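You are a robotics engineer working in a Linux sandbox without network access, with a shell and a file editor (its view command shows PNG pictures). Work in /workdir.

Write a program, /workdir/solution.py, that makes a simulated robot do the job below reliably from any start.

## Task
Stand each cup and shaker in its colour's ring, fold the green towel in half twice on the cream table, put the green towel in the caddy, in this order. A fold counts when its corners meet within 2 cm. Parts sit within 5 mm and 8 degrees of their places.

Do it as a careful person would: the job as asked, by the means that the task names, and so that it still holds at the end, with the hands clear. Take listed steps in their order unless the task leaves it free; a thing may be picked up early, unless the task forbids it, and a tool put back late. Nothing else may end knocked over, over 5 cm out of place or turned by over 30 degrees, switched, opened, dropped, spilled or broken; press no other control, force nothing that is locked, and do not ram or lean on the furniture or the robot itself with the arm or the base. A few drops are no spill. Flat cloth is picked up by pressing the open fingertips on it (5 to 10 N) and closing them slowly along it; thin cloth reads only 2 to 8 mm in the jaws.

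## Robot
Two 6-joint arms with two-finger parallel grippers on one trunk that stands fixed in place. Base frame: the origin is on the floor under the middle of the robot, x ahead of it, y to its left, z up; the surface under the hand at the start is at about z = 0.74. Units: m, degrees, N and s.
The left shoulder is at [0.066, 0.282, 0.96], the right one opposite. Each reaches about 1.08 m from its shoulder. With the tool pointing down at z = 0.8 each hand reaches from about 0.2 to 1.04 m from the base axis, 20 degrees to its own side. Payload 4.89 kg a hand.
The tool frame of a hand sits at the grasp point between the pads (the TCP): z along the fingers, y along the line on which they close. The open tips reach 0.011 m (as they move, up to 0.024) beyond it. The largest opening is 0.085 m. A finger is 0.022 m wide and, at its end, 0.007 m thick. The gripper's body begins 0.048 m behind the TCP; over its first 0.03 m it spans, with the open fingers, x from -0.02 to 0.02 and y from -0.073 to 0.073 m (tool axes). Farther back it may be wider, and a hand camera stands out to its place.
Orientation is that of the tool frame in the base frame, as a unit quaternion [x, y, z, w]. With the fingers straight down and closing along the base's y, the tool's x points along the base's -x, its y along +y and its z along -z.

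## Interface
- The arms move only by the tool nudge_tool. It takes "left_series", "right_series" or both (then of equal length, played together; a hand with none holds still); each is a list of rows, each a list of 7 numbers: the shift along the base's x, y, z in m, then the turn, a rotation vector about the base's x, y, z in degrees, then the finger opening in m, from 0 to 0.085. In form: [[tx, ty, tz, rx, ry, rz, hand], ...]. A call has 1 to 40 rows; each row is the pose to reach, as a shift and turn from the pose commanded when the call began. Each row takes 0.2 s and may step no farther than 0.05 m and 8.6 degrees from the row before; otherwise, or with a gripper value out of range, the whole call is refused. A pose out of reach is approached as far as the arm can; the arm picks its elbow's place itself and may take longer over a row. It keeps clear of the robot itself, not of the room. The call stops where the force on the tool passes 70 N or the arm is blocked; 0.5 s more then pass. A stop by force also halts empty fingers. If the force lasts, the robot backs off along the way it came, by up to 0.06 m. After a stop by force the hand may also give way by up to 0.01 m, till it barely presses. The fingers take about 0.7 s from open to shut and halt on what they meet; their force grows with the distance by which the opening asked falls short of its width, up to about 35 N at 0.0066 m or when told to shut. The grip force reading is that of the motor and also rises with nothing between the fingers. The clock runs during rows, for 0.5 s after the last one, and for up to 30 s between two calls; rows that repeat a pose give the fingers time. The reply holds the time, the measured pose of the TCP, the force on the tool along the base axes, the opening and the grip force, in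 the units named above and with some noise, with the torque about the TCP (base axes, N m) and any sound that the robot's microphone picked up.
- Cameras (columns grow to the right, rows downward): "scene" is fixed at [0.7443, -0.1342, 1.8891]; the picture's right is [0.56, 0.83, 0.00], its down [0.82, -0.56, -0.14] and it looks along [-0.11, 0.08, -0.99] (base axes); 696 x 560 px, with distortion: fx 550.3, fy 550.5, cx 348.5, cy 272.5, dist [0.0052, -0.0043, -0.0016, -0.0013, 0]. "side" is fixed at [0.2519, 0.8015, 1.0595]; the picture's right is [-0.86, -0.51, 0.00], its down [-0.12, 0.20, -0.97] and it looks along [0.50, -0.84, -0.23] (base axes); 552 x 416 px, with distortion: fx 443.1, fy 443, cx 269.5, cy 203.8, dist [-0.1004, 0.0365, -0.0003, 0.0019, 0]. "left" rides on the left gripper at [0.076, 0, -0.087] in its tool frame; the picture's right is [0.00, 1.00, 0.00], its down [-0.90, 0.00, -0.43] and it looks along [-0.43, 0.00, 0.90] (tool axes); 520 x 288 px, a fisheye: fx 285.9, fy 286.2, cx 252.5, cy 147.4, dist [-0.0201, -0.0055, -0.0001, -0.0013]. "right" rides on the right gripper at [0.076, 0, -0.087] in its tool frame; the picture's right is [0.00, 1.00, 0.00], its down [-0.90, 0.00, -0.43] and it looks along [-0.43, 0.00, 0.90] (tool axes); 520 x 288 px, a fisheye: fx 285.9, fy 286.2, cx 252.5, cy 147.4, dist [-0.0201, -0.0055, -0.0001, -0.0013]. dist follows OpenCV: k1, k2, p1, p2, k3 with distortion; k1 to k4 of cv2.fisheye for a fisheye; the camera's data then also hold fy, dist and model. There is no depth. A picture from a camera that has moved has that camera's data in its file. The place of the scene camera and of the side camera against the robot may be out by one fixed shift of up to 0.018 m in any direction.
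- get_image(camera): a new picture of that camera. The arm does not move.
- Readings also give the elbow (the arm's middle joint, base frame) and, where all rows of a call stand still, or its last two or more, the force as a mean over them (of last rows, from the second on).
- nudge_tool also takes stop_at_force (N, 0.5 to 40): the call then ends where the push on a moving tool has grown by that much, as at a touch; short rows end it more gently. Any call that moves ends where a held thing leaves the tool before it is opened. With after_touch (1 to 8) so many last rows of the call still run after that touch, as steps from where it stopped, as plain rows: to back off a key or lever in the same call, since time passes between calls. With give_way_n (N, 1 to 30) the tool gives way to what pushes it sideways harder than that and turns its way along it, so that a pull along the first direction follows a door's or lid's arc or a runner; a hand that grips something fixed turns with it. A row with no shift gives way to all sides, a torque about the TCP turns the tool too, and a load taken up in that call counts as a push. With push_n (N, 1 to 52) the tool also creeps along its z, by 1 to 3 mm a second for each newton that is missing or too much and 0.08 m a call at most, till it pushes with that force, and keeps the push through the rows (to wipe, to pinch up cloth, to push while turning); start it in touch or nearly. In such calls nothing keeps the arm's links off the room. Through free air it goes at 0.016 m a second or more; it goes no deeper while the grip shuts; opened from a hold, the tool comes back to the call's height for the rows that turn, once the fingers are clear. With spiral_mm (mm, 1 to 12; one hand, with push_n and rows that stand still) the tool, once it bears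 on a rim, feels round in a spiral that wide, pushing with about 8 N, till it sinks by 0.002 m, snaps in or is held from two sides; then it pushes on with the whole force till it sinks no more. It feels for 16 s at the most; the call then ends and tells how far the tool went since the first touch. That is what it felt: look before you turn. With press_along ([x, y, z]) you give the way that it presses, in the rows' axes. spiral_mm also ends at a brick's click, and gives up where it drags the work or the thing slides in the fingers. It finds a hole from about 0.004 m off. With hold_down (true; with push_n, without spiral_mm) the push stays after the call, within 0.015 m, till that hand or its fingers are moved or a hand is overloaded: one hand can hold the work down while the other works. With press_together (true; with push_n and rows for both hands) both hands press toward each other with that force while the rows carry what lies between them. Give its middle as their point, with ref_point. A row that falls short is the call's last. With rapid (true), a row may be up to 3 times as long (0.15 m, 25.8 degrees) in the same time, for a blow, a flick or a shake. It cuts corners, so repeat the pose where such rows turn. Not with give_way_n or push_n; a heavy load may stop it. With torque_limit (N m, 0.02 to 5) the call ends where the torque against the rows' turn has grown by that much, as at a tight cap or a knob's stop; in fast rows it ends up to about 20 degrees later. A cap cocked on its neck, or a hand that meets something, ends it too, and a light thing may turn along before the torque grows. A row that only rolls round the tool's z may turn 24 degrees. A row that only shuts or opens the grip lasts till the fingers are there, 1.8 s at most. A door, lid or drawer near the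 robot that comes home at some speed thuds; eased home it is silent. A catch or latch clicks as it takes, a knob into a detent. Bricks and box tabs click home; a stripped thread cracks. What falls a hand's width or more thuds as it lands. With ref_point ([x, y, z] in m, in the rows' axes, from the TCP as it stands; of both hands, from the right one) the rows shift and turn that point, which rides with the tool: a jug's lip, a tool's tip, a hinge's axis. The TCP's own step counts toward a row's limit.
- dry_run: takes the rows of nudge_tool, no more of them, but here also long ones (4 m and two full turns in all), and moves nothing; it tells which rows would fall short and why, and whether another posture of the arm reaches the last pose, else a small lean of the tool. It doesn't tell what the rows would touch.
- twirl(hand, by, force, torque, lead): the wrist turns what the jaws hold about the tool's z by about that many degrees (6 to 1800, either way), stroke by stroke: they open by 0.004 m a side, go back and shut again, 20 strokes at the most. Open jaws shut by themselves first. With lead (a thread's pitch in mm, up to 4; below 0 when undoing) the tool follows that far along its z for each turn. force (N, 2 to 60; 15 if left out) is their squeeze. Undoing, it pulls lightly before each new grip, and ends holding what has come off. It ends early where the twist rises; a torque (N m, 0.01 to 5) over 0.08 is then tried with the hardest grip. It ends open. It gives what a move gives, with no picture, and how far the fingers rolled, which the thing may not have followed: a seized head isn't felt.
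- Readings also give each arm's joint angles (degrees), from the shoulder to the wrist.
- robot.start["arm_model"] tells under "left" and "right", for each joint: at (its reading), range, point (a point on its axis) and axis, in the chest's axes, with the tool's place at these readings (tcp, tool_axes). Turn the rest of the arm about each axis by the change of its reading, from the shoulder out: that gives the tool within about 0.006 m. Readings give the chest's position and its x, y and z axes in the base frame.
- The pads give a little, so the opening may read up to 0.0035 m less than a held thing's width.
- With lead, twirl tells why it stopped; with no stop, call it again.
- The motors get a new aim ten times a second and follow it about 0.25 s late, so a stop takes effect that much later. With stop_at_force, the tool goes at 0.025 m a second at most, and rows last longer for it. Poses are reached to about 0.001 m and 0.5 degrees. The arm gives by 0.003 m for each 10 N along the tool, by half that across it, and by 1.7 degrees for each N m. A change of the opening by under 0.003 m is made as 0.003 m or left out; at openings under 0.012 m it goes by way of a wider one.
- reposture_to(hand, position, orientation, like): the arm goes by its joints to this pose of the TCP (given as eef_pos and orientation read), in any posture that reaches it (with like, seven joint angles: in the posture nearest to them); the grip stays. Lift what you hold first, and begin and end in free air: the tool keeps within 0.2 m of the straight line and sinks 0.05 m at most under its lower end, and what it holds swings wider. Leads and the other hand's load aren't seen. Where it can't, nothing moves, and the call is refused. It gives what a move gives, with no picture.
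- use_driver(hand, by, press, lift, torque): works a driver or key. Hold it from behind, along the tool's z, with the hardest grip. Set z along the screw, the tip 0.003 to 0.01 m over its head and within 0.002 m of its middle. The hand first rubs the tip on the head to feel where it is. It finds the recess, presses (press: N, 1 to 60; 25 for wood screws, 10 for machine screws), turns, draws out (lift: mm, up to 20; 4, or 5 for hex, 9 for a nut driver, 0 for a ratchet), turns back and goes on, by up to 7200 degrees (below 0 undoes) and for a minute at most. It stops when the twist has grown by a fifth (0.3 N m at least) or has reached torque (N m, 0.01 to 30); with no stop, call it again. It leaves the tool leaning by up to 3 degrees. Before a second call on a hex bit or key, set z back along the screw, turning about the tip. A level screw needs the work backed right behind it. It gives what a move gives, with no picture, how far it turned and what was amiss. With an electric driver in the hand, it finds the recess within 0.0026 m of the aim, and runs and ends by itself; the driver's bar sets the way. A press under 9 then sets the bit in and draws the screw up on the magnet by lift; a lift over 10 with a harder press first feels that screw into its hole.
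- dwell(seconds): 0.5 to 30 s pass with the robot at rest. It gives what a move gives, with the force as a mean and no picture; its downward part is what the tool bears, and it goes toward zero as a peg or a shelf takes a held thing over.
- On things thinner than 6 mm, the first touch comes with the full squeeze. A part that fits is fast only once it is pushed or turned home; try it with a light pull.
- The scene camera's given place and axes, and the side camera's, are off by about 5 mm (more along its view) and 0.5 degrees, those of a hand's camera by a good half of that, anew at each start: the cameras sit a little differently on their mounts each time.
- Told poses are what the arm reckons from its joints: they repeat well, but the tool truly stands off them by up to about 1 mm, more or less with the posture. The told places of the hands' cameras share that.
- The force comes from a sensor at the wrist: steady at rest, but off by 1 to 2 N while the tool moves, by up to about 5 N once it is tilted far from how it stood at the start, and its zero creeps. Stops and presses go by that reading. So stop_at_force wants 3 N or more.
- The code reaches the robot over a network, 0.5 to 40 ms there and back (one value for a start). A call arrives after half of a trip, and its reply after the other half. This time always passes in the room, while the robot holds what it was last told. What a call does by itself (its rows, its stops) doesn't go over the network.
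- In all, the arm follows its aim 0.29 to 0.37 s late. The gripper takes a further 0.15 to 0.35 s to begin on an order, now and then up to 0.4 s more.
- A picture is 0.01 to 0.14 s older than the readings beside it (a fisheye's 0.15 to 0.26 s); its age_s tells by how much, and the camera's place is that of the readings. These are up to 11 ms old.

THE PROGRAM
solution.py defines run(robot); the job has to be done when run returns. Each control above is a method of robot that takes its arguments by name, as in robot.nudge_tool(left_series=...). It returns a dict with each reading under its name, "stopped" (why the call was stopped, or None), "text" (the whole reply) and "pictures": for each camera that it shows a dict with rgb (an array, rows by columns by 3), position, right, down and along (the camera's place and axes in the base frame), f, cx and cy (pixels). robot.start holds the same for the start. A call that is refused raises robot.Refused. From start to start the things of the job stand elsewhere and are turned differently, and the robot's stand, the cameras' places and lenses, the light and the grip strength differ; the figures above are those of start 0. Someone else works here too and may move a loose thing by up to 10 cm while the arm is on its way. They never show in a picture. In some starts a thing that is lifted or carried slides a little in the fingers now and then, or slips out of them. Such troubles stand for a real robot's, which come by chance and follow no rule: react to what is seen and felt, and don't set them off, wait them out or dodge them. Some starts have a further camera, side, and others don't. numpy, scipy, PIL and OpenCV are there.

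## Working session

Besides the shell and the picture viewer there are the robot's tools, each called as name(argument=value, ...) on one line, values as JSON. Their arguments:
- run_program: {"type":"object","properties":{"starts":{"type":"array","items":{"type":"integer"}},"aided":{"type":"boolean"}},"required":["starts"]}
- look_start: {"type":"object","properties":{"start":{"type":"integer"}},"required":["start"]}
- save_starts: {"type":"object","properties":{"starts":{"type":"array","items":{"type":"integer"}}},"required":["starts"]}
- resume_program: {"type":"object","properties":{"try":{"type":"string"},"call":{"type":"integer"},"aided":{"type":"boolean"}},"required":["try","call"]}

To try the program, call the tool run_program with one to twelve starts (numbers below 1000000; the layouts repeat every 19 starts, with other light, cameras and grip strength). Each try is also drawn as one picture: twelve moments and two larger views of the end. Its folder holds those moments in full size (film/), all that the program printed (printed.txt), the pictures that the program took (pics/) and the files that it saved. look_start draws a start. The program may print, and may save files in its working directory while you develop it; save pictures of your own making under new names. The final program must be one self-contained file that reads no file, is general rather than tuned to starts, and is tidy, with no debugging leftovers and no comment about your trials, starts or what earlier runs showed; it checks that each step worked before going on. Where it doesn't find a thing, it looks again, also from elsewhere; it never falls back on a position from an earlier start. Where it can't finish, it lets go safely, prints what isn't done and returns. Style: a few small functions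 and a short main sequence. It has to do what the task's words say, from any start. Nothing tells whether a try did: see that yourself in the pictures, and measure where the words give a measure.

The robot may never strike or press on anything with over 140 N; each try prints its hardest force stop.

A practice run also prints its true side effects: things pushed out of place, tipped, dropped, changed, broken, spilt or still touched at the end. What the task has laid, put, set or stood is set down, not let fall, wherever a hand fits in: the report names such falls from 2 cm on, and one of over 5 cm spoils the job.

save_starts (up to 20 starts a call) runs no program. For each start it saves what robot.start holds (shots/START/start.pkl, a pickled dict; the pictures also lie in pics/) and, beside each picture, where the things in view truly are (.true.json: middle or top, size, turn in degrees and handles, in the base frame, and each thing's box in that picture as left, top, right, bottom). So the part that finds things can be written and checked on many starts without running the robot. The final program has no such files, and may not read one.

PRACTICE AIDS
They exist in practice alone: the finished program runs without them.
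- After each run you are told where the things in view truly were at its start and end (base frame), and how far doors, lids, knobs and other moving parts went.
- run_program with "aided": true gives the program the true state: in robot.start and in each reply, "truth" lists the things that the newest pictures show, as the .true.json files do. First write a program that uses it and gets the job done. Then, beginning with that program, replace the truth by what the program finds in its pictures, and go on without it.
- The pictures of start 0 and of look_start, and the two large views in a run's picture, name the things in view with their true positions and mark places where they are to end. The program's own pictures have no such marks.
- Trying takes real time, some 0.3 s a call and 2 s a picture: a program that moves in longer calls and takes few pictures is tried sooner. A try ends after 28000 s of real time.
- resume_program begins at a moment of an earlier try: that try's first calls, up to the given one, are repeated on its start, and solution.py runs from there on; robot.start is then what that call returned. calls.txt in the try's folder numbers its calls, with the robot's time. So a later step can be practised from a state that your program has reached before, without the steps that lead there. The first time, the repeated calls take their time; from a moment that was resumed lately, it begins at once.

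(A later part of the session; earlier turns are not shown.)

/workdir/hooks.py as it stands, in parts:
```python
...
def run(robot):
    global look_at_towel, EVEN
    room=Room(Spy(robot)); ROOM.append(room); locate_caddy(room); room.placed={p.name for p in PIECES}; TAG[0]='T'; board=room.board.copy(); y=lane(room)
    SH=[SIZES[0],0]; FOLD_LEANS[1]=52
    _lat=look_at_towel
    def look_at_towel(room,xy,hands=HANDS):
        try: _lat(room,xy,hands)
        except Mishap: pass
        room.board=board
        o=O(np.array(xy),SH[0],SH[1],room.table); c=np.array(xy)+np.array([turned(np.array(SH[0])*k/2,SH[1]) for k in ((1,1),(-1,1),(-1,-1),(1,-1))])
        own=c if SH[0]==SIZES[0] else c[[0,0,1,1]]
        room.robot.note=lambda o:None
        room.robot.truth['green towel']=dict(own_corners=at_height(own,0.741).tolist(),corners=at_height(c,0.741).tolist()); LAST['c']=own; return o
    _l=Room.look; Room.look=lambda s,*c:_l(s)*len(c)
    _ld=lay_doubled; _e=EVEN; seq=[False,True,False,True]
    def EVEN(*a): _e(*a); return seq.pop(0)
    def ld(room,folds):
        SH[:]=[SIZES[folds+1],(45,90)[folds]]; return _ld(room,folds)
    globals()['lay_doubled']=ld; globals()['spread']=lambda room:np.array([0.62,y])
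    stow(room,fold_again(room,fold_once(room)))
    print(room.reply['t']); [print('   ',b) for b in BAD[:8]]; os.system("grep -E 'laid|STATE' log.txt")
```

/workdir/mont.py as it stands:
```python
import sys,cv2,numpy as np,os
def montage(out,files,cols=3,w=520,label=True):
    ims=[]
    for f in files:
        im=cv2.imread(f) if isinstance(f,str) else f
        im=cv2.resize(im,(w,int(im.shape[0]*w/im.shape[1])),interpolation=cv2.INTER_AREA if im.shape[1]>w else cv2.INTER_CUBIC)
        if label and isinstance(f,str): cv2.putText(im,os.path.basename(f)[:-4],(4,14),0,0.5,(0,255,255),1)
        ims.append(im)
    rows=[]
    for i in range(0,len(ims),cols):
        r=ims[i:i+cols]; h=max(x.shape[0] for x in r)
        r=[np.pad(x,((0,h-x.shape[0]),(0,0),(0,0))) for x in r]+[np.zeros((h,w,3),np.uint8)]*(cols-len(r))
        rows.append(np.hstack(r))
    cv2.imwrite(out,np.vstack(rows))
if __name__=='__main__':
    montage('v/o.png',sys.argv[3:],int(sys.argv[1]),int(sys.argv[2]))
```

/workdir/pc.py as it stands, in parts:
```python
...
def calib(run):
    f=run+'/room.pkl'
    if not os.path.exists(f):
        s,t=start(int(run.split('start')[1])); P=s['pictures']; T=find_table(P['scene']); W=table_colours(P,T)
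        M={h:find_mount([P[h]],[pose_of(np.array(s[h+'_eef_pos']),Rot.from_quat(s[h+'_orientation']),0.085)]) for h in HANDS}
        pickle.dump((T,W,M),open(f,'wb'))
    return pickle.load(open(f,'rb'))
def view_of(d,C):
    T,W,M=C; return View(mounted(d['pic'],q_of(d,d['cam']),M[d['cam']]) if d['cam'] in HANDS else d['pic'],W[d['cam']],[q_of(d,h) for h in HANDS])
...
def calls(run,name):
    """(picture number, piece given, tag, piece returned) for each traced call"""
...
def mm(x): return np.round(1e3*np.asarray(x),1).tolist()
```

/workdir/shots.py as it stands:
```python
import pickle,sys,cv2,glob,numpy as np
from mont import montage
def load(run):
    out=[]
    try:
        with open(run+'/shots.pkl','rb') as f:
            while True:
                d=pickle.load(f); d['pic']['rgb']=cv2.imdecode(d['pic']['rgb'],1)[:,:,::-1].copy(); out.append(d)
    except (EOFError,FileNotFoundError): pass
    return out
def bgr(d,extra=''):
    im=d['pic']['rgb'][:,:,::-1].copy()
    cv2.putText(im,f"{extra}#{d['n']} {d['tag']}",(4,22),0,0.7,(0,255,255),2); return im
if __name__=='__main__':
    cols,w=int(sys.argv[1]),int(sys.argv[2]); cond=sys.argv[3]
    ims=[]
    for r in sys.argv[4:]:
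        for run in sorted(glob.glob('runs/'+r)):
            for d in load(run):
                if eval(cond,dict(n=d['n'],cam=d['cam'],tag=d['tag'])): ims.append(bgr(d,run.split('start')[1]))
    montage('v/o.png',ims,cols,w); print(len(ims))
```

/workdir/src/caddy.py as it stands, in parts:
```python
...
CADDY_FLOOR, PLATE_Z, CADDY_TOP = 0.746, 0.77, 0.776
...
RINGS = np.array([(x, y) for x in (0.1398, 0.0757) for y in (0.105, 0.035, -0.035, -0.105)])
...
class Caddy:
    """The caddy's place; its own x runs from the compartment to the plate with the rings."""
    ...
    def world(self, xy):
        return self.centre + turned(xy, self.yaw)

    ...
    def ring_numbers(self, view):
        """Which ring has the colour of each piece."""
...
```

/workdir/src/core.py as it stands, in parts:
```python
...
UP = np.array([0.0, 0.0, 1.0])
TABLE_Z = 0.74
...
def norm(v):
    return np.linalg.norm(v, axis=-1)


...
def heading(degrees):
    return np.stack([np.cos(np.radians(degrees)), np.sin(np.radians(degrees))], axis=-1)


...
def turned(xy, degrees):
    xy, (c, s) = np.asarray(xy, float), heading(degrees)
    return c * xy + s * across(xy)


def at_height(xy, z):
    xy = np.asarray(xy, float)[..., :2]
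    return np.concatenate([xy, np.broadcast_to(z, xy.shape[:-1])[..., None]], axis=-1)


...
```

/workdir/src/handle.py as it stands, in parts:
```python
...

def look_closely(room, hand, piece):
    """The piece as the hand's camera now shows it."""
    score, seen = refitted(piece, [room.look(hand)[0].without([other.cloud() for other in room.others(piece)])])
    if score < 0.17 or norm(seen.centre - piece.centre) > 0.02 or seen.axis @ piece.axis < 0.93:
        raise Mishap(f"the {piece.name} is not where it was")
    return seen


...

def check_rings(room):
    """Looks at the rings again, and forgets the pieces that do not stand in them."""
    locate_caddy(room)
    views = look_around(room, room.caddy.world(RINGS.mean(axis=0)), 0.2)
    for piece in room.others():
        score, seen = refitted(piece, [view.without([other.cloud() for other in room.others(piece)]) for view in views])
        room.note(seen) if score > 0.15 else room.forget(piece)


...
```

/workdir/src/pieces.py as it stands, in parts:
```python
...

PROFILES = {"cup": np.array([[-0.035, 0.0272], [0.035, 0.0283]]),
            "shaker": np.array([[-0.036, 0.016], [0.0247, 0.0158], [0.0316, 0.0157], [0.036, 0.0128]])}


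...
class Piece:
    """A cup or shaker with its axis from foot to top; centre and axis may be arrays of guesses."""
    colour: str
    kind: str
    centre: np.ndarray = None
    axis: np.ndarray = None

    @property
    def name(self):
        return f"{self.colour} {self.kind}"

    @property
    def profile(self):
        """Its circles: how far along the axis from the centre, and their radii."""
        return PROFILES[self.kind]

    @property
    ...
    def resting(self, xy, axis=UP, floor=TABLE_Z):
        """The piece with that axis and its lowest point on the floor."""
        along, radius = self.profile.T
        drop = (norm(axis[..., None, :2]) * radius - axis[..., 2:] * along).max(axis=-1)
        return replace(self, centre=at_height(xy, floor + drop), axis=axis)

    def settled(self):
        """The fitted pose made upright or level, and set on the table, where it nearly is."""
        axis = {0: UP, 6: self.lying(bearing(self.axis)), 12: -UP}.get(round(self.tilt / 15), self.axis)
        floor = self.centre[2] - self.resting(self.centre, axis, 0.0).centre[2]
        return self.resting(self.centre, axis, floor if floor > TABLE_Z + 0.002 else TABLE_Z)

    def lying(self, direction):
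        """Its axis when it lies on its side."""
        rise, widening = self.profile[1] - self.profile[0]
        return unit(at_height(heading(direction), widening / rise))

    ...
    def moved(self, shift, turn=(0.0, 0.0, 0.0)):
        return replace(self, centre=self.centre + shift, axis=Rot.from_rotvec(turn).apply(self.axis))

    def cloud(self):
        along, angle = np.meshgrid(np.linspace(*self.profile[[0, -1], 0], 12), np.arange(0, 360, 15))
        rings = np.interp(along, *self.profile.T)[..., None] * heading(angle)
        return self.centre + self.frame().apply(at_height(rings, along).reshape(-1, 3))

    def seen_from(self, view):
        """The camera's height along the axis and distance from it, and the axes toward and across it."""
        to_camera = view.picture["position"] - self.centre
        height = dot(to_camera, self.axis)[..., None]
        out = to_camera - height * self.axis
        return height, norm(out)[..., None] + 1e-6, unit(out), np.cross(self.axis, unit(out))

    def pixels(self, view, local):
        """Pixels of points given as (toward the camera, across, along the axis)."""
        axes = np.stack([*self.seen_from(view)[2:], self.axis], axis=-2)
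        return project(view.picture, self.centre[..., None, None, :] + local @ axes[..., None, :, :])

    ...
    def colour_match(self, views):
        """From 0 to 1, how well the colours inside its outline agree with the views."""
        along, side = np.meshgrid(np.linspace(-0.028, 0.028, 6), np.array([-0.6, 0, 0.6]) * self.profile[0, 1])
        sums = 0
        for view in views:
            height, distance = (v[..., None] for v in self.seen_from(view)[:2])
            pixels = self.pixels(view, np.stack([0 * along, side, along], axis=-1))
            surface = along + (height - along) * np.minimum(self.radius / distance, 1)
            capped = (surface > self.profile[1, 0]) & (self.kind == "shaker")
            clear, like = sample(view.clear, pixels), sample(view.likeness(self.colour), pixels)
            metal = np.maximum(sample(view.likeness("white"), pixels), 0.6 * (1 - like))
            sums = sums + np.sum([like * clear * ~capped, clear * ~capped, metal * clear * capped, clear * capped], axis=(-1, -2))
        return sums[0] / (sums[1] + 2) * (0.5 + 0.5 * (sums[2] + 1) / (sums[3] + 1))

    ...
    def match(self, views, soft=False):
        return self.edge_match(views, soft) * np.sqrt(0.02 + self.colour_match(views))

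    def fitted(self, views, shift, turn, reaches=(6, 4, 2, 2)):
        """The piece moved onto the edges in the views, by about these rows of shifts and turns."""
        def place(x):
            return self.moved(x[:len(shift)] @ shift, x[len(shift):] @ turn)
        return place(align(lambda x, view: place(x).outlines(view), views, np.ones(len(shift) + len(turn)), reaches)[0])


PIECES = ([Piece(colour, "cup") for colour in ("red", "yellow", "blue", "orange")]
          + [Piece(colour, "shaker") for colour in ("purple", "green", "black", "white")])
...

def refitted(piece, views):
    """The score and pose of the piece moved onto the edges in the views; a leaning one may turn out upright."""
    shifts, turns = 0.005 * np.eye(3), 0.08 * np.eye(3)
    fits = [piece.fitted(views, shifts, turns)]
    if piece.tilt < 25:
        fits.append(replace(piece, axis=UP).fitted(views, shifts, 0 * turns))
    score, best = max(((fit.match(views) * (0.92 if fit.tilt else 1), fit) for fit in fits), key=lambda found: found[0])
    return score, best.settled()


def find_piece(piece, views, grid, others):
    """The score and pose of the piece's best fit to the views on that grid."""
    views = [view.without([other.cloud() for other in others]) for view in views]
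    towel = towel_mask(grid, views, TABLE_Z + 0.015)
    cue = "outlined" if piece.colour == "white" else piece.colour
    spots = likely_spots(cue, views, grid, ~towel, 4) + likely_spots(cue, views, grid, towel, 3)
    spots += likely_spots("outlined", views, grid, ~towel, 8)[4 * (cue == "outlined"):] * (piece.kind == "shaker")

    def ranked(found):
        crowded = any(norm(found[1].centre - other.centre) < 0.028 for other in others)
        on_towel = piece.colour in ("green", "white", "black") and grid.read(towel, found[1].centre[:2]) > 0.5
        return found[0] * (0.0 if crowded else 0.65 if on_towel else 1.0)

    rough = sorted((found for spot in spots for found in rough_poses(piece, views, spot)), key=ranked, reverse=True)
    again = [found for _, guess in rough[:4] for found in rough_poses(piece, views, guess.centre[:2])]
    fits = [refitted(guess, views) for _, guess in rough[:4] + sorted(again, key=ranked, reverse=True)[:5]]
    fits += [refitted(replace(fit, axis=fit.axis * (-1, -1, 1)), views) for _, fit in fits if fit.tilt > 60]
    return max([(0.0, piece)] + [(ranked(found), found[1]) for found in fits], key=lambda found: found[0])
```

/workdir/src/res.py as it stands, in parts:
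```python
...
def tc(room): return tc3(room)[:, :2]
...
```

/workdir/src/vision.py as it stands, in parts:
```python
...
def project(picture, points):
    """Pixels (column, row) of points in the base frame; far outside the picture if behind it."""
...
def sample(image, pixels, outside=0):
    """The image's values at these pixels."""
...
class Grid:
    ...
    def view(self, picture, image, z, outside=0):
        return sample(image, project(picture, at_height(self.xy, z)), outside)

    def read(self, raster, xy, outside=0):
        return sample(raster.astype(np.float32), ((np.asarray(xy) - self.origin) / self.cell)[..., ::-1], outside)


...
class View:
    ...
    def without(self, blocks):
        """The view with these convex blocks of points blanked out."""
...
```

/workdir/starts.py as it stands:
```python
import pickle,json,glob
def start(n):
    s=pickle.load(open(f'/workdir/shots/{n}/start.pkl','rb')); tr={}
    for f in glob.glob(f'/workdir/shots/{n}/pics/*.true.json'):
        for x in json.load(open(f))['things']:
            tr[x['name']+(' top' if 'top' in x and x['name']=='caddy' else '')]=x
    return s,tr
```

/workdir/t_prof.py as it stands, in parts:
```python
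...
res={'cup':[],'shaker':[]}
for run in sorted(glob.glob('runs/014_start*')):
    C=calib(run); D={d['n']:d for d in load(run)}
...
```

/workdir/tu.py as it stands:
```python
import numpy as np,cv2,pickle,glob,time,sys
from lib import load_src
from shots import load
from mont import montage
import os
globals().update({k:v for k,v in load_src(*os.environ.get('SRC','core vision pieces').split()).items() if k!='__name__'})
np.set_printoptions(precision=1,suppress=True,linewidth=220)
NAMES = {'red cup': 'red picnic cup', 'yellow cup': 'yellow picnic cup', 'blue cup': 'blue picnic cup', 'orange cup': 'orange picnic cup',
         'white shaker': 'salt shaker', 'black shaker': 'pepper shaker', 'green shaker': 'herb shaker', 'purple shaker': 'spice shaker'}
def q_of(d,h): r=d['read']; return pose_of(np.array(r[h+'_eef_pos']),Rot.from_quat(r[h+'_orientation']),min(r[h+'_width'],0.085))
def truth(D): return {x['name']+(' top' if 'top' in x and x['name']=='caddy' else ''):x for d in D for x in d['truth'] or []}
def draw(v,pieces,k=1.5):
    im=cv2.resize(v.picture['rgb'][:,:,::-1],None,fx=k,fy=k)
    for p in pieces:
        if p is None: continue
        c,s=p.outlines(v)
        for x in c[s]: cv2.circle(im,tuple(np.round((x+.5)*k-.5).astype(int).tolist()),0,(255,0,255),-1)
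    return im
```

```bash
cd /workdir && cp src/pieces.py src/pieces_v1.py && cp src/handle.py src/handle_v1.py && cp src/room.py src/room_v1.py && python3 - <<'E'
import re
s=open('src/pieces.py').read()
s=s.replace('''PROFILES = {"cup": np.array([[-0.035, 0.0272], [0.035, 0.0283]]),
            "shaker": np.array([[-0.036, 0.016], [0.0247, 0.0158], [0.0316, 0.0157], [0.036, 0.0128]])}
''','''PROFILES = {"cup": np.array([[-0.035, 0.0273], [0.035, 0.0282]]),
            "shaker": np.array([[-0.036, 0.016], [0.0251, 0.0158], [0.0321, 0.0157], [0.036, 0.0126]])}
BOARD_Z = 0.748
''')
s=s.replace('''    """A cup or shaker with its axis from foot to top; centre and axis may be arrays of guesses."""''','''    """A cup or shaker with its axis from foot to top and its foot sunk that far in a ring; centre and axis may be arrays of guesses."""''')
s=s.replace('''    axis: np.ndarray = None

''','''    axis: np.ndarray = None
    sunk: float = 0.0

''')
s=s.replace('''        return PROFILES[self.kind]
''','''        return np.maximum(PROFILES[self.kind], PROFILES[self.kind][0] + (self.sunk, -1))
''')
s=s.replace('''np.meshgrid(np.linspace(-0.028, 0.028, 6), np''','''np.meshgrid(np.linspace(self.sunk - 0.028, 0.028, 6), np''')
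s=s.replace('''        return sums[0] / (sums[1] + 2) * (0.5 + 0.5 * (sums[2] + 1) / (sums[3] + 1))''','''        return (sums[0] + 0.6) / (sums[1] + 2) * (0.5 + 0.5 * (sums[2] + 1) / (sums[3] + 1))''')
s=s.replace('''    fits = [piece.fitted(views, shifts, turns)]
    if piece.tilt < 25:
        fits.append(replace(piece, axis=UP).fitted(views, shifts, 0 * turns))
    score, best = max(((fit.match(views) * (0.92 if fit.tilt else 1), fit) for fit in fits), key=lambda found: found[0])
    return score, best.settled()
''','''    fits = [(0.9, piece.fitted(views, shifts, turns))]
    if piece.tilt < 25:
        fits.append((0.95, replace(piece, axis=UP).fitted(views, shifts, 0 * turns)))
        for floor in [PLATE_Z] if piece.sunk else [TABLE_Z, BOARD_Z]:
            fits.append((1.0, piece.resting(piece.centre, UP, floor).fitted(views, shifts * (1, 1, 0.05), 0 * turns, (9, 6, 4, 2, 2))))
    score, best = max(((weight * fit.match(views), fit) for weight, fit in fits), key=lambda found: found[0])
    return score, best.settled()


def seen_at(piece, views, others):
    """The score and pose of the piece near where it is expected, in those parts of the views that the others do not hide."""
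    def ahead(view):
        distance = norm(piece.centre - view.picture["position"])
        return [other.cloud() for other in others if norm(other.centre - view.picture["position"]) < distance]
    return refitted(piece, [view.without(ahead(view)) for view in views])
''')
open('src/pieces.py','w').write(s)
E
cat > t_close.py <<'E'
from pc import *
def true_pieces(T,but):
    out=[]
    for p in PIECES:
        t=T.get(NAMES[p.name])
        if t and p.name!=but and t['tilt']<5: out.append(replace(p,centre=np.array(t['centre']),axis=UP))
    return out
rng=np.random.default_rng(0); rows=[]
for run in sorted(glob.glob('runs/014_start*')):
    C=calib(run); DD=load(run); D={d['n']:d for d in DD}
    for n,p,tag,res in calls(run,'look_closely'):
        d=D[n]; T=truth([x for x in DD if x['n']<=n]); t=T.get(NAMES[p.name]); c=np.array(t['centre']); v=view_of(d,C)
        ring=abs(p.centre[2]-0.7815)<0.0011 and p.centre[1]<-0.2 and 'take' not in tag
        if ring: p=replace(p,sunk=0.024)
        oth=true_pieces(T,p.name)
        s,f=seen_at(p,[v],oth)
        a=rng.uniform(0,360); neg=seen_at(p.moved(at_height(0.06*heading(a),0)),[v],oth)[0] if not ring else max([0]+[seen_at(replace(p,colour=k.colour),[v],oth)[0] for k in PIECES if k.kind==p.kind and k.colour!=p.colour])
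        kind='ring' if ring else 'take' if 'take' in tag else 'spare'
        there=norm(p.centre-c)<0.02
        rows.append((kind,p.kind,there,s,norm((f.centre-c)[:2]),f.centre[2]-c[2],abs(f.tilt-t['tilt']),neg,res is not None and norm((res.centre-c)[:2]),res is not None and res.centre[2]-c[2]))
        if not there or s<0.2 or rows[-1][4]>0.003 or abs(rows[-1][5])>0.005 or rows[-1][6]>5 or neg>0.17:
            print(run[14:],n,kind,p.name,'there' if there else 'GONE','given',mm(p.centre-c),'s %.2f'%s,mm(f.centre-c),'tilt %.0f/%d'%(f.tilt,t['tilt']),'neg %.2f'%neg)
np.set_printoptions(precision=2)
for k in('take','spare','ring'):
  for kk in('cup','shaker'):
    A=np.array([r[3:] for r in rows if r[:3]==(k,kk,True)],float)*(1,1e3,1e3,1,1,1e3,1e3); print(k,kk,len(A),'min s %.2f'%A[:,0].min(),'median',np.median(A,0),'p90',np.quantile(abs(A),.9,axis=0))
E
time python3 t_close.py
```

```text
0 37 ring yellow cup there given [0.0, -1.0, 0.0] s 0.46 [-3.3, 1.0, 0.2] tilt 0/0 neg 0.11
0 40 take orange cup GONE given [61.0, 3.0, -8.0] s 0.02 [55.4, -3.4, -4.5] tilt 0/0 neg 0.01
0 122 ring blue cup there given [1.0, 0.0, 0.0] s 0.46 [-0.5, 4.2, 0.9] tilt 0/0 neg 0.11
0 195 ring black shaker there given [3.0, -1.0, 0.0] s 0.32 [4.6, -1.9, -2.6] tilt 0/0 neg 0.08
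0 252 ring white shaker there given [-1.0, 1.0, 0.0] s 0.23 [-1.1, 0.1, -0.0] tilt 0/0 neg 0.23
0 279 take black shaker there given [4.0, 4.0, -4.0] s 0.33 [3.8, -1.9, -6.0] tilt 0/0 neg 0.03
1 39 take orange cup GONE given [55.0, -24.0, -8.0] s 0.05 [53.4, -28.1, -3.2] tilt 0/0 neg 0.03
1 69 ring orange cup there given [2.0, 1.0, 0.0] s 0.30 [-0.4, 3.9, -0.2] tilt 0/0 neg 0.13
1 73 take blue cup there given [5.0, 1.0, -8.0] s 0.40 [2.2, 1.0, -5.9] tilt 0/0 neg 0.01
1 105 ring blue cup there given [0.0, 0.0, 0.0] s 0.42 [-0.5, 5.4, 2.5] tilt 0/0 neg 0.10
1 141 ring red cup there given [0.0, 1.0, 0.0] s 0.37 [2.4, -3.5, -12.1] tilt 0/0 neg 0.09
1 177 ring white shaker GONE given [38.0, 1.0, 7.0] s 0.09 [39.1, 5.0, 7.0] tilt 0/117 neg 0.03
1 207 ring purple shaker there given [1.0, 0.0, 0.0] s 0.26 [1.6, -3.8, -2.2] tilt 0/0 neg 0.07
1 243 ring black shaker there given [1.0, 1.0, 0.0] s 0.22 [-0.0, 0.8, -0.0] tilt 0/0 neg 0.22
1 278 ring white shaker there given [0.0, 2.0, 0.0] s 0.20 [0.9, 1.2, -2.7] tilt 0/0 neg 0.20
10 37 ring yellow cup there given [1.0, 0.0, 0.0] s 0.42 [-3.7, -0.1, -1.3] tilt 0/0 neg 0.10
10 55 ring orange cup there given [-1.0, 1.0, 0.0] s 0.34 [-2.8, 2.6, -1.0] tilt 0/0 neg 0.16
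10 74 ring red cup there given [3.0, 1.0, 0.0] s 0.40 [-1.6, 2.6, -0.5] tilt 0/0 neg 0.10
10 78 take red cup there given [-3.0, 4.0, 0.0] s 0.23 [-4.6, 7.8, 6.6] tilt 0/0 neg 0.01
10 163 ring black shaker there given [-1.0, 2.0, 0.0] s 0.28 [3.6, -3.1, -4.2] tilt 0/0 neg 0.11
10 210 spare purple shaker GONE given [16.0, 19.0, 20.0] s 0.01 [16.7, 18.2, 20.0] tilt 0/90 neg 0.01
10 322 ring white shaker there given [-1.0, -1.0, 0.0] s 0.20 [-1.7, -1.1, -0.0] tilt 0/0 neg 0.20
10 325 take blue cup there given [1.0, -2.0, -9.0] s 0.14 [0.2, -2.1, -8.9] tilt 74/57 neg 0.02
10 339 take blue cup GONE given [-2.0, 19.0, 7.0] s 0.09 [-0.2, 20.0, 13.4] tilt 89/57 neg 0.09
10 352 take blue cup GONE given [0.0, 18.0, 10.0] s 0.25 [-0.2, 10.0, 3.3] tilt 89/57 neg 0.02
10 366 spare blue cup GONE given [39.0, -7.0, 1.0] s 0.06 [41.2, -4.2, 10.7] tilt 89/89 neg 0.02
10 393 spare blue cup there given [0.0, -1.0, 0.0] s 0.37 [-2.5, -1.9, 0.0] tilt 0/0 neg 0.01
11 40 take red cup there given [2.0, 2.0, -6.0] s 0.43 [-4.1, 1.8, 0.0] tilt 0/0 neg 0.01
11 54 spare red cup there given [-1.0, 1.0, 0.0] s 0.46 [-1.7, 2.5, 0.0] tilt 0/0 neg 0.02
11 90 spare blue cup there given [-1.0, 1.0, 0.0] s 0.33 [-1.3, 3.3, 0.0] tilt 0/0 neg 0.02
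11 108 ring blue cup there given [-1.0, 0.0, 0.0] s 0.40 [-0.4, 4.7, 0.9] tilt 0/0 neg 0.09
11 112 take orange cup there given [-1.0, 0.0, -8.0] s 0.40 [-4.0, -1.5, 2.7] tilt 0/0 neg 0.02
11 126 spare orange cup there given [-2.0, 2.0, 0.0] s 0.39 [-1.4, 2.9, 0.0] tilt 0/0 neg 0.02
11 130 take orange cup GONE given [32.0, 69.0, 0.0] s 0.00 [34.2, 71.2, 8.0] tilt 0/0 neg 0.00
11 159 ring orange cup there given [-1.0, 0.0, 0.0] s 0.36 [-0.3, -0.3, 1.4] tilt 0/0 neg 0.21
11 326 spare purple shaker there given [0.0, 1.0, 0.0] s 0.37 [-1.9, 3.1, 2.9] tilt 0/0 neg 0.00
11 344 ring purple shaker there given [-1.0, 2.0, 0.0] s 0.22 [1.3, -3.6, -3.7] tilt 0/0 neg 0.07
11 380 ring black shaker there given [-1.0, 1.0, 0.0] s 0.23 [-1.3, 0.6, -0.0] tilt 0/0 neg 0.23
2 58 take red cup there given [-1.0, -2.0, -4.0] s 0.46 [2.4, 5.0, -8.0] tilt 0/0 neg 0.02
2 72 ring red cup there given [1.0, -1.0, 0.0] s 0.36 [-3.3, 2.4, 0.7] tilt 0/0 neg 0.12
2 108 ring blue cup there given [1.0, -1.0, 0.0] s 0.41 [-1.8, 2.9, 1.0] tilt 0/0 neg 0.10
2 111 take white shaker there given [-3.0, -2.0, -8.0] s 0.34 [2.4, 1.4, -8.0] tilt 0/0 neg 0.01
2 125 ring white shaker there given [0.0, 0.0, 0.0] s 0.19 [-1.8, 0.3, -1.6] tilt 0/0 neg 0.19
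2 158 ring black shaker there given [-1.0, 0.0, 0.0] s 0.14 [-1.4, -0.3, -0.1] tilt 0/0 neg 0.11
3 109 ring blue cup there given [0.0, 0.0, 0.0] s 0.41 [-0.7, 3.7, 1.4] tilt 0/0 neg 0.10
3 112 take white shaker there given [0.0, 0.0, -2.0] s 0.32 [1.4, 1.5, -8.0] tilt 0/0 neg 0.01
3 126 ring white shaker there given [0.0, 0.0, 0.0] s 0.21 [-0.6, 0.2, -2.4] tilt 0/0 neg 0.21
4 45 ring yellow cup there given [-1.0, 1.0, 0.0] s 0.45 [-3.1, 1.6, -1.6] tilt 0/0 neg 0.10
4 79 ring red cup there given [0.0, -1.0, 0.0] s 0.39 [-2.5, 2.8, -0.1] tilt 0/0 neg 0.11
4 115 ring blue cup there given [0.0, 0.0, 0.0] s 0.43 [-1.6, 3.9, 1.2] tilt 0/0 neg 0.10
4 132 ring green shaker there given [0.0, 1.0, 0.0] s 0.29 [3.0, -3.5, -4.7] tilt 0/0 neg 0.10
4 198 ring white shaker there given [-1.0, 1.0, 0.0] s 0.22 [-1.5, 0.9, -0.0] tilt 0/0 neg 0.22
4 245 ring black shaker there given [0.0, 1.0, 0.0] s 0.23 [-1.4, 1.0, -0.0] tilt 0/0 neg 0.23
5 87 ring blue cup there given [0.0, -1.0, 0.0] s 0.43 [-0.3, 3.7, 1.2] tilt 0/0 neg 0.10
5 164 take white shaker there given [0.0, 0.0, 2.0] s 0.30 [1.4, 0.0, -6.0] tilt 0/0 neg 0.12
5 178 ring white shaker there given [0.0, -1.0, 0.0] s 0.20 [-0.3, -0.1, -0.0] tilt 0/0 neg 0.20
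5 272 ring black shaker there given [0.0, 0.0, 0.0] s 0.21 [-1.2, 0.4, -0.0] tilt 0/0 neg 0.21
5 319 ring purple shaker there given [-1.0, 1.0, 0.0] s 0.25 [2.7, -3.2, -2.6] tilt 0/0 neg 0.07
6 126 ring white shaker there given [0.0, 0.0, 0.0] s 0.22 [-0.4, -0.2, -1.4] tilt 0/0 neg 0.22
7 55 ring red cup there given [0.0, 0.0, 0.0] s 0.44 [-2.7, 2.3, 0.4] tilt 0/0 neg 0.15
7 127 ring blue cup there given [1.0, -1.0, 0.0] s 0.45 [-1.2, 2.9, 1.0] tilt 0/0 neg 0.10
7 231 ring black shaker there given [1.0, -2.0, 0.0] s 0.19 [-0.4, -0.4, -0.0] tilt 0/0 neg 0.19
8 72 ring blue cup there given [-1.0, 0.0, 0.0] s 0.46 [-1.3, 3.5, 0.5] tilt 0/0 neg 0.11
8 161 ring white shaker there given [-1.0, 1.0, 0.0] s 0.37 [-3.0, 0.1, -1.5] tilt 0/0 neg 0.16
8 215 ring black shaker there given [-1.0, 0.0, 0.0] s 0.24 [-1.7, 0.8, -0.0] tilt 0/0 neg 0.24
9 54 ring red cup there given [0.0, -1.0, 0.0] s 0.38 [-3.0, 1.7, 0.4] tilt 0/0 neg 0.10
9 125 ring blue cup there given [-1.0, 0.0, 0.0] s 0.47 [-0.8, 3.3, 2.4] tilt 0/0 neg 0.11
9 243 ring black shaker there given [0.0, -1.0, 0.0] s 0.25 [-0.6, 0.2, -0.0] tilt 0/0 neg 0.25
take cup 74 min s 0.14 median [0.45 1.26 0.   0.   0.02 1.41 0.  ] p90 [0.5  2.46 3.22 0.97 0.05 3.   4.  ]
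take shaker 64 min s 0.30 median [ 0.41  1.23 -0.07  0.    0.01  1.41 -1.  ] p90 [0.48 2.08 2.01 0.19 0.03 3.   8.  ]
spare cup 22 min s 0.33 median [0.48 0.89 0.   0.   0.02 1.   0.  ] p90 [0.52 3.13 0.   0.   0.02 3.47 0.  ]
spare shaker 14 min s 0.22 median [0.26 1.25 0.   0.   0.   0.   0.  ] p90 [0.38 2.61 0.   0.   0.01 3.37 4.  ]
ring cup 49 min s 0.28 median [ 0.41  2.85 -0.51  0.    0.1   2.24 -1.  ] p90 [0.47 4.13 3.75 0.   0.13 4.58 6.  ]
ring shaker 45 min s 0.14 median [ 0.26  1.42 -0.06  0.    0.11  1.41 -1.  ] p90 [0.34 4.01 3.   0.   0.22 4.38 4.  ]
real	1m0.331s
user	1m0.410s
sys	0m0.092s
```

```bash
cd /workdir && python3 - <<'E'
s=open('src/pieces.py').read()
a=s.index('def refitted'); b=s.index('def find_piece')
s=s[:a]+'''def refitted(piece, views):
    """The score and pose of the piece moved onto the edges in the views; a leaning one may turn out upright."""
    shifts, turns = 0.005 * np.eye(3), 0.08 * np.eye(3)
    if piece.sunk:
        fit = piece.fitted(views, 0.2 * shifts, 0 * turns, (4, 3, 2))
        return fit.match(views), piece
    fits = [(0.9, piece.fitted(views, shifts, turns))]
    if piece.tilt < 25:
        fits.append((0.95, replace(piece, axis=UP).fitted(views, shifts, 0 * turns)))
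        fits += [(1.0, piece.resting(piece.centre, UP, floor).fitted(views, shifts * (1, 1, 0.05), 0 * turns, (9, 6, 4, 2, 2)))
                 for floor in (TABLE_Z, BOARD_Z)]
    score, best = max(((weight * fit.match(views), fit) for weight, fit in fits), key=lambda found: found[0])
    return score, best.settled()


def seen_at(piece, views, others):
    """The score and pose of the piece near where it is expected, in those parts of the views that the others do not hide."""
    def ahead(view):
        distance = norm(piece.centre - view.picture["position"])
        return [other.cloud() for other in others if norm(other.centre - view.picture["position"]) < distance]
    return refitted(piece, [view.without(ahead(view)) for view in views])


'''+s[b:]
s=s.replace('''[..., None]
        has_sides =''','''[..., None]
        shown[..., 0, :] &= not self.sunk
        has_sides =''')
open('src/pieces.py','w').write(s)
E
cat > t_seat.py <<'E'
from pc import *
from collections import defaultdict
R=defaultdict(list)
for run in sorted(glob.glob('runs/014_start*')):
    C=calib(run); DD=load(run)
    groups=[]
    for d in DD:
        t=d['tag'].split('/')[-1]
        if d['cam']=='scene': continue
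        if t=='check_rings' and groups and groups[-1][0]=='check' and d['n']-groups[-1][1][-1]['n']<=3: groups[-1][1].append(d)
        elif t=='check_rings': groups.append(('check',[d]))
        elif t=='locate_caddy': groups.append(('caddy',[d]))
        elif d['tag'].endswith('move_piece/look_closely'): groups.append(('after',[d]))
    rings=None
    for kind,g in groups:
        T=truth([x for x in DD if x['n']<=g[-1]['n']]); V=[view_of(d,C) for d in g]; tc=T['caddy']
        cad=Caddy(np.array(tc['centre'][:2]),tc['yaw']+90)
        if g[0]['pic']['position'][1]>cad.centre[1]+0.3: continue
        if kind=='after' and not (abs(turned(q_of(g[0],g[0]['cam'])[:2]-cad.centre,-cad.yaw))<0.22).all(): continue
        cad2,ag=cad.fitted(V[:1]); cad=cad2 if ag>0.5 else cad
        rings=rings or cad.ring_numbers(V[0])
        seat={p.name:replace(p,sunk=0.024).resting(cad.world(RINGS[rings[p.name]]),UP,PLATE_Z) for p in PIECES}
        isin={n:NAMES[n] in T and norm(np.array(T[NAMES[n]]['centre'])-p.centre)<0.006 for n,p in seat.items()}
        for n,p in seat.items():
            if kind=='after' and norm(project(V[0].picture,p.centre)-(255,130))>75: continue
            s=seen_at(p,V,[o for k,o in seat.items() if k!=n and isin[k]])[0]
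            R[kind,n,bool(isin[n])].append(s)
for k in sorted(R): v=np.sort(R[k]); print(k,len(v),np.round(100*(v[:5] if k[2] else v[-5:])).astype(int))
E
time python3 t_seat.py
```

```text
('after', 'black shaker', False) 1 [1]
('after', 'black shaker', True) 13 [14 20 22 23 23]
('after', 'blue cup', False) 2 [0 6]
('after', 'blue cup', True) 25 [ 8 29 33 33 34]
('after', 'green shaker', True) 12 [21 26 27 28 31]
('after', 'orange cup', False) 4 [2 3 3 3]
('after', 'orange cup', True) 39 [ 3 26 27 27 27]
('after', 'purple shaker', False) 9 [0 0 0 1 1]
('after', 'purple shaker', True) 9 [22 25 26 26 27]
('after', 'red cup', True) 28 [26 28 31 33 33]
('after', 'white shaker', False) 1 [4]
('after', 'white shaker', True) 12 [20 20 21 21 22]
('after', 'yellow cup', True) 34 [31 32 32 34 34]
('caddy', 'black shaker', False) 13 [11 11 11 12 12]
('caddy', 'black shaker', True) 14 [13 14 16 18 18]
('caddy', 'blue cup', False) 12 [2 2 3 3 4]
('caddy', 'blue cup', True) 15 [29 32 32 33 33]
('caddy', 'green shaker', False) 12 [ 6 10 11 12 13]
('caddy', 'green shaker', True) 15 [16 17 17 17 17]
('caddy', 'orange cup', False) 12 [1 2 2 2 3]
('caddy', 'orange cup', True) 15 [20 22 23 24 24]
('caddy', 'purple shaker', False) 12 [0 0 0 0 1]
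('caddy', 'purple shaker', True) 15 [10 13 13 13 14]
('caddy', 'red cup', False) 12 [3 3 3 3 3]
('caddy', 'red cup', True) 15 [28 28 29 30 30]
('caddy', 'white shaker', False) 12 [ 7  8  9 11 11]
('caddy', 'white shaker', True) 15 [10 12 12 13 13]
('caddy', 'yellow cup', False) 12 [2 3 3 3 4]
('caddy', 'yellow cup', True) 15 [29 30 30 31 31]
('check', 'black shaker', True) 12 [22 22 22 23 23]
('check', 'blue cup', True) 12 [42 43 43 43 44]
('check', 'green shaker', True) 12 [22 23 23 23 23]
('check', 'orange cup', True) 12 [31 36 38 39 39]
('check', 'purple shaker', True) 12 [23 24 25 25 27]
('check', 'red cup', True) 12 [36 38 39 39 39]
('check', 'white shaker', True) 12 [14 15 15 16 16]
('check', 'yellow cup', True) 12 [39 39 40 40 41]
real	0m35.359s
user	0m35.459s
sys	0m0.096s
```

```bash
cd /workdir && cat > t_hollow.py <<'E'
from pc import *
from collections import defaultdict
def shade(p,v):
    """lightness of the end that faces the camera against that of the outer wall"""
    height,distance=p.seen_from(v)[:2]
    end=np.sign(height[0])*0.035
    disc_=p.pixels(v,at_height(0.018*heading(np.arange(0,360,30))[None],end)); wall=p.pixels(v,at_height(0.0275*heading(np.array([-30,0,30]))[:,None].repeat(4,1),np.linspace(-0.025,0.025,4)))
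    rim=p.pixels(v,at_height(0.0268*heading(np.arange(0,360,15))[None],end))
    L=v.colour[...,2].copy(); f=lambda px:np.median(sample(L,px)[sample(v.clear,px)>0.9])
    return np.degrees(np.arctan2(abs(height[0])-0.035,distance[0])),f(disc_)-f(wall),f(disc_)-f(rim)
R=defaultdict(list)
for run in sorted(glob.glob('runs/014_start*')):
    C=calib(run); DD=load(run); D={d['n']:d for d in DD}
    for n,p,tag,res in calls(run,'look_closely'):
        if p.kind=='cup' and res is not None and res.tilt<20:
            v=view_of(D[n],C); R[p.colour].append(shade(res,v))
np.set_printoptions(precision=2)
for k,v in R.items(): v=np.array(v); print(k,len(v),np.nanquantile(v,[0,.1,.5,.9,1],axis=0).T)
for n in range(39):
    s,t=start(n); print(n,[(k,x['tilt']) for k,x in (t.items() if isinstance(t,dict) else [(x['name'],x) for x in t]) if 'picnic' in k and x['tilt']>20],end=' ')
E
python3 t_hollow.py 2>&1 | grep -v -i warn; python3 shots.py 4 480 "cam!='scene' and 322<=n<=393" '014_start10'
```

```text
yellow 24 [[28.46 30.5  37.35 57.13 64.14]
 [-1.38 -1.2  -0.81 -0.47 -0.19]
 [-1.48 -1.11 -0.8  -0.68 -0.47]]
red 36 [[12.34 28.63 63.26 64.44 65.85]
 [-1.85 -1.55 -1.13 -0.75 -0.14]
 [-1.38 -1.18 -0.93 -0.64 -0.39]]
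blue 50 [[42.34 48.29 51.65 64.85 77.39]
 [-1.61 -1.52 -1.02 -0.65 -0.42]
 [-1.32 -1.2  -0.89 -0.67 -0.56]]
orange 32 [[28.28 29.33 59.85 88.66 89.14]
 [-1.45 -1.12 -0.62 -0.32  0.34]
 [-1.34 -0.99 -0.8  -0.38 -0.08]]
0 [] 1 [] 2 [] 3 [] 4 [] 5 [] 6 [] 7 [] 8 [] 9 [] 10 [] 11 [] 12 [] 13 [] 14 [] 15 [] 16 [] 17 [] 18 [] 19 [] 20 [] 21 [] 22 [] 23 [] 24 [] 25 [] 26 [] 27 [] 28 [] 29 [] 30 [] 31 [] 32 [] 33 [] 34 [] 35 [] 36 [] 37 [] 38 [] 
18
```

View /workdir/v/o.png

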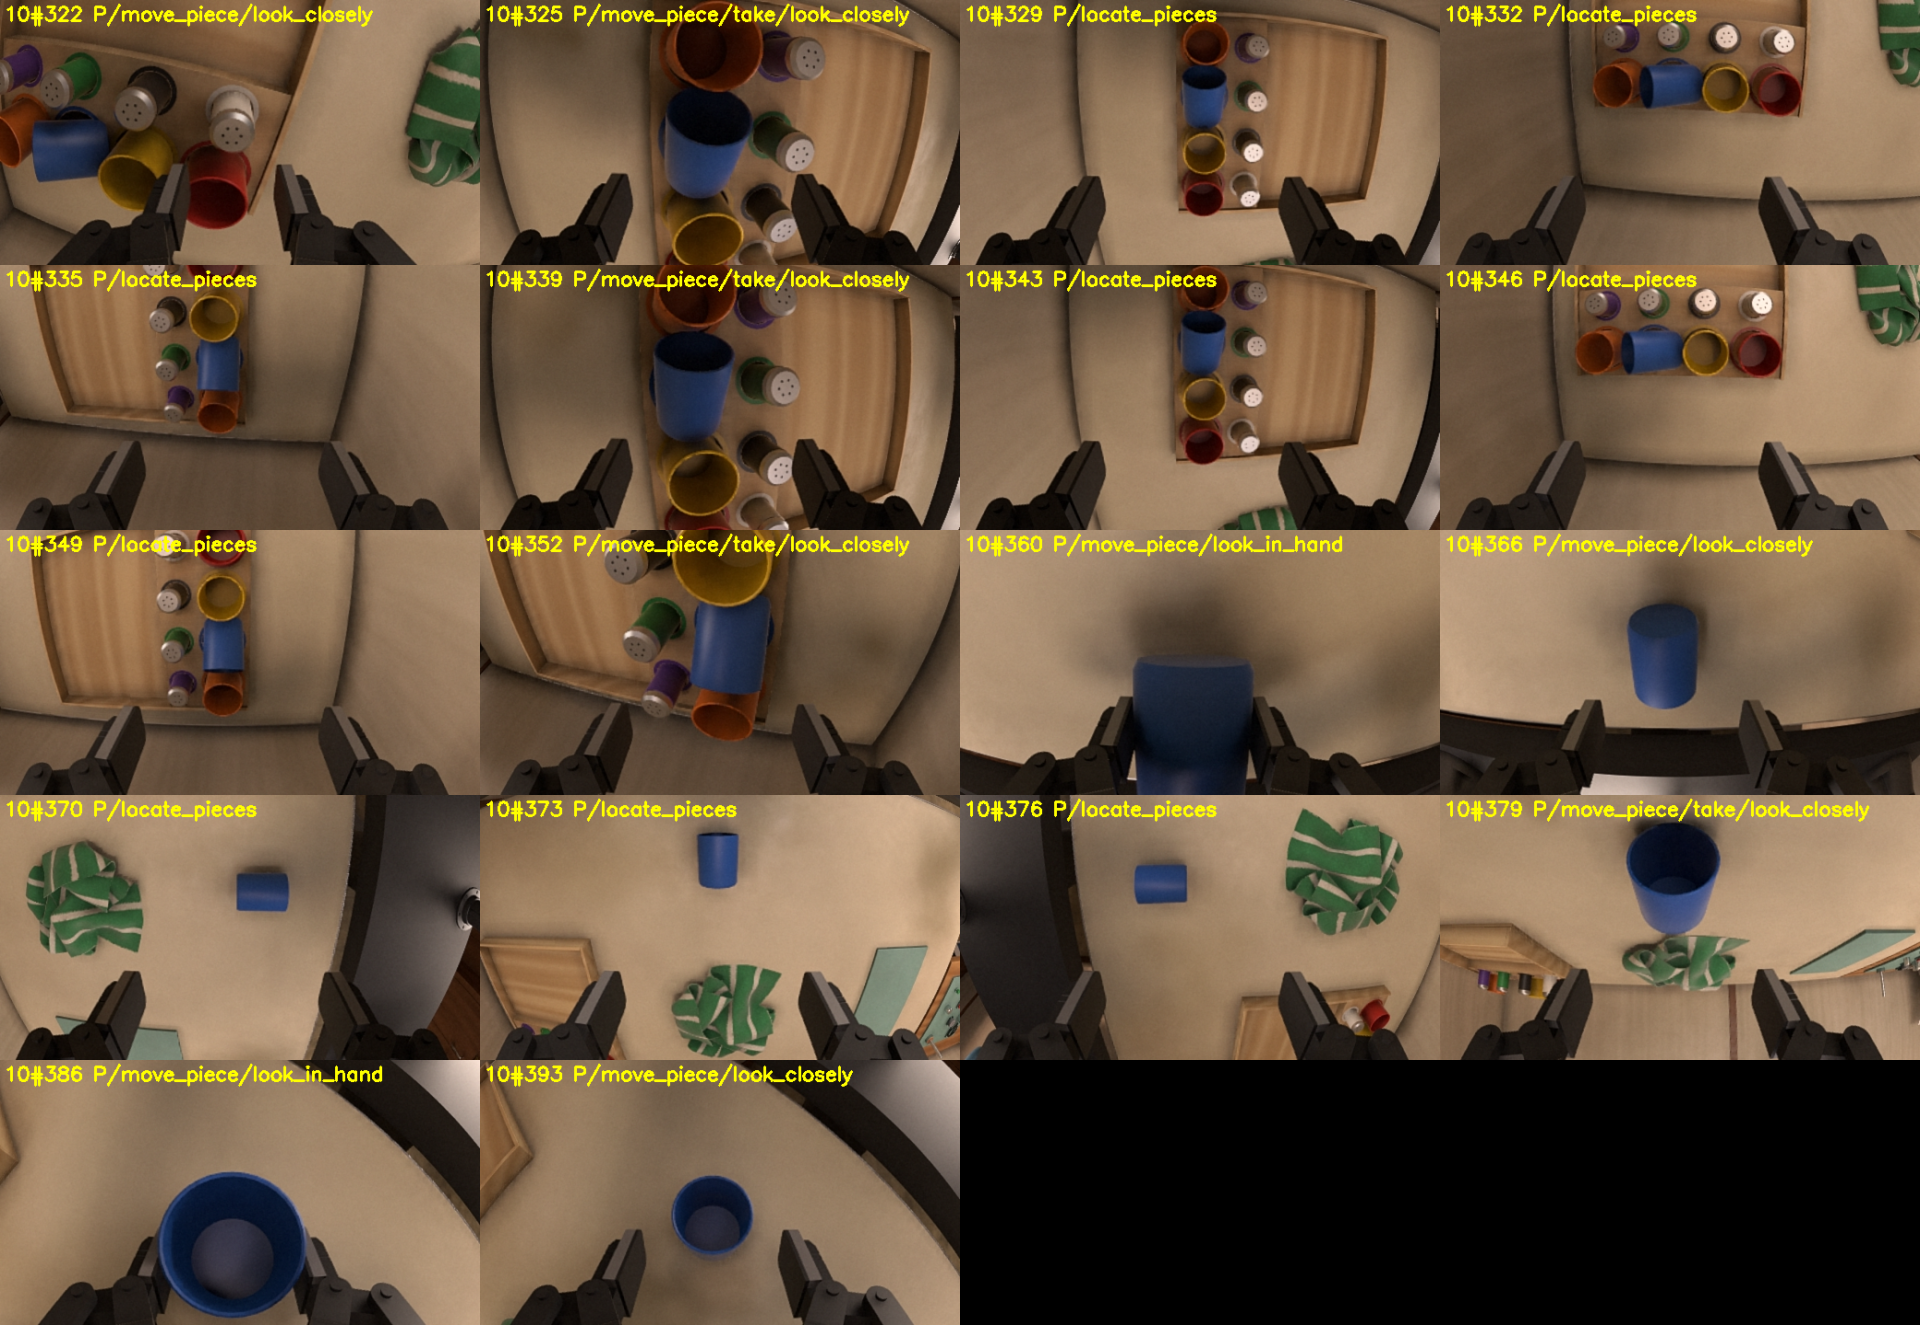

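```bash
cd /workdir && cat > t_hollow.py <<'E'
from pc import *
from collections import defaultdict
def shade(p,v):
    height,distance=p.seen_from(v)[:2]
    rings=p.pixels(v,at_height(np.array([0.01,0.017,0.023,0.0268])[:,None,None]*heading(np.arange(0,360,15)),np.sign(height[0])*0.035))
    L=sample(v.colour,rings)[...,2]
    return np.degrees(np.arctan2(abs(height[0])-0.035,distance[0])),np.quantile(L[:3],0.2)-np.quantile(L[3],0.3),np.quantile(L[:3],0.2)-np.median(L[3]), np.ptp(np.quantile(L[:3],[.1,.9]))
R=defaultdict(list)
np.set_printoptions(precision=2)
for run in sorted(glob.glob('runs/014_start*')):
    C=calib(run); DD=load(run); D={d['n']:d for d in DD}
    for n,p,tag,res in calls(run,'look_closely'):
        if p.kind=='cup' and res is not None and res.tilt<20:
            v=view_of(D[n],C); R[p.colour].append(shade(res,v))
    if run.endswith('t10'):
        for n,dr in ((366,180),(379,180),(373,180)):
            v=view_of(D[n],C); t=truth([D[n]])['blue picnic cup']; p=PIECES[2]
            s,f=max((refitted(p.resting(np.array(t['centre']),p.lying(a)),[v]) for a in range(0,360,15)),key=lambda x:x[0]); print(n,s,f.axis,np.array(shade(f,v)))
for k,v in R.items(): v=np.array(v); print(k,len(v),np.nanquantile(v,[0,.1,.5,.9,1],axis=0).T)
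E
python3 t_hollow.py 2>&1 | grep -v -i warn
```

```text
366 0.4683343557042817 [-1.   -0.01  0.01] [30.8  -0.12 -0.19  0.15]
379 0.4577487201255571 [-1.   -0.01  0.01] [54.21 -0.75 -1.22  0.59]
373 0.4669524630962004 [-1.   -0.01  0.01] [ 5.   -0.64 -0.74  0.73]
yellow 24 [[28.46 30.5  37.35 57.13 64.14]
 [-1.27 -1.   -0.77 -0.35 -0.14]
 [-1.6  -1.29 -0.92 -0.8  -0.72]
 [ 0.26  0.43  0.6   0.81  0.9 ]]
red 36 [[12.34 28.63 63.26 64.44 65.85]
 [-1.39 -1.22 -0.97 -0.42  0.04]
 [-1.47 -1.42 -1.13 -0.74 -0.56]
 [ 0.25  0.53  0.91  1.2   1.45]]
blue 50 [[42.34 48.29 51.65 64.85 77.39]
 [-1.21 -1.05 -0.78 -0.54 -0.37]
 [-1.46 -1.39 -1.13 -0.87 -0.68]
 [ 0.24  0.53  0.81  1.07  1.17]]
orange 32 [[28.28 29.33 59.85 88.66 89.14]
 [-1.36 -1.   -0.61 -0.27  0.04]
 [-1.44 -1.14 -0.95 -0.52 -0.36]
 [ 0.3   0.4   0.72  1.19  1.63]]
```

```bash
cd /workdir && sed -n '/== T\/lay_doubled/,/STATE 1/p' runs/027_start18/log.txt | head -24 | cut -c1-230; python3 shots.py 3 640 "104<=n<=126" '027_start18'
```

```text
== T/lay_doubled  0 
#109 nudge t=210.1 real=1023   | l [0.6313, 0.0954, 0.8956] F[-0.4, -0.1, -0.5] w0.0024 | r [0.6204, -0.2113, 0.895] F[0.1, 0.0, -0.2] w0.0028
#110 nudge t=213.1 real=1040   | l [0.5152, 0.2056, 1.0152] F[-0.2, -0.3, -0.8] w0.0024 | r [0.2983, -0.0115, 1.0152] F[0.5, 0.1, -0.2] w0.0028
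#111 dwell t=214.2 real=1044 {'seconds': 0.5}  | l [0.5151, 0.2055, 1.0154] F[-0.4, 0.4, -0.6] w0.0024 | r [0.2986, -0.0117, 1.0151] F[-0.1, 0.0, 0.3] w0.0028
#112 pic scene T/lay_doubled [[0.536, 0.209, 0.77], [0.514, 0.214, 0.771], [0.274, -0.009, 0.771], [0.309, -0.033, 0.773]] 0.07
#113 pic left T/lay_doubled [[0.537, 0.209, 0.77], [0.516, 0.213, 0.771], [0.277, -0.012, 0.771], [0.31, -0.033, 0.773]] 0.07
#114 pic right T/lay_doubled [[0.538, 0.208, 0.77], [0.517, 0.212, 0.771], [0.278, -0.014, 0.77], [0.31, -0.033, 0.773]] 0.07
NOTE hang [[14, 171, -245], [-3, 159, -244], [-12, -170, -245], [24, -161, -242]]
#115 dwell t=215.3 real=1054 {'seconds': 0.5}  | l [0.5151, 0.2055, 1.0154] F[-0.2, 0.4, -0.7] w0.0024 | r [0.2986, -0.0117, 1.0151] F[0.0, 0.1, 0.0] w0.0028
#116 nudge t=219.6 real=1077   | l [0.741, -0.0204, 0.776] F[-0.2, -0.1, -0.7] w0.0024 | r [0.5246, -0.2372, 0.7751] F[-1.5, 0.2, 1.0] w0.0028
#117 dwell t=220.6 real=1081 {'seconds': 0.5}  | l [0.741, -0.0204, 0.7758] F[0.1, -0.5, -1.4] w0.0024 | r [0.5243, -0.2373, 0.7751] F[-1.3, 0.2, 1.0] w0.0028
#118 pic scene T/lay_doubled [[0.602, 0.151, 0.741], [0.589, 0.147, 0.744], [0.354, -0.081, 0.757], [0.38, -0.082, 0.741]] 0.51
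#119 pic left T/lay_doubled [[0.602, 0.151, 0.741], [0.589, 0.147, 0.744], [0.354, -0.081, 0.757], [0.38, -0.082, 0.741]] 0.51
#120 pic right T/lay_doubled [[0.602, 0.151, 0.741], [0.589, 0.147, 0.744], [0.354, -0.081, 0.757], [0.38, -0.082, 0.741]] 0.51
NOTE laid [[-220, 176], [-226, 164], [-231, -163], [-212, -146]] [13.0, -8.0] [21.0, -21.0]
#121 nudge t=221.9 real=1090   | l [0.741, -0.0204, 0.7757] F[0.2, -0.3, -1.1] w0.0203 | r [0.5243, -0.2373, 0.7751] F[-1.2, 0.2, 0.9] w0.0196
#122 nudge t=223.7 real=1095   | l [0.7527, -0.0272, 0.9037] F[-0.3, -0.1, -0.8] w0.0203 | r [0.5424, -0.2549, 0.9053] F[0.2, -0.2, -0.3] w0.0196
== T/lay_doubled/checked  [0.56, -0.056] 1 
#123 nudge t=226.4 real=1099   | l [0.5594, 0.1139, 1.0613] F[-0.8, 0.3, -0.4] w0.0851 | r [0.5606, -0.2258, 1.06] F[-0.3, 0.0, 0.4] w0.0851
#124 dwell t=227.4 real=1100 {'seconds': 0.5}  | l [0.5598, 0.1137, 1.0611] F[-0.4, 0.0, -0.4] w0.0851 | r [0.5604, -0.2258, 1.0601] F[-0.1, -0.2, -0.1] w0.0851
#125 pic left T/lay_doubled/checked [[0.602, 0.151, 0.741], [0.589, 0.147, 0.744], [0.354, -0.081, 0.757], [0.38, -0.082, 0.741]] 0.52
#126 pic right T/lay_doubled/checked [[0.602, 0.151, 0.741], [0.589, 0.147, 0.744], [0.354, -0.081, 0.757], [0.38, -0.082, 0.741]] 0.52
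STATE 1 False area 0.97 [7, 5, 1, 1] [11, -12, 2, -12] true [14, 31, 322, 328, 340, 310] z [0, 3, 16, 0]
== T/lay_doubled  1 
10
```

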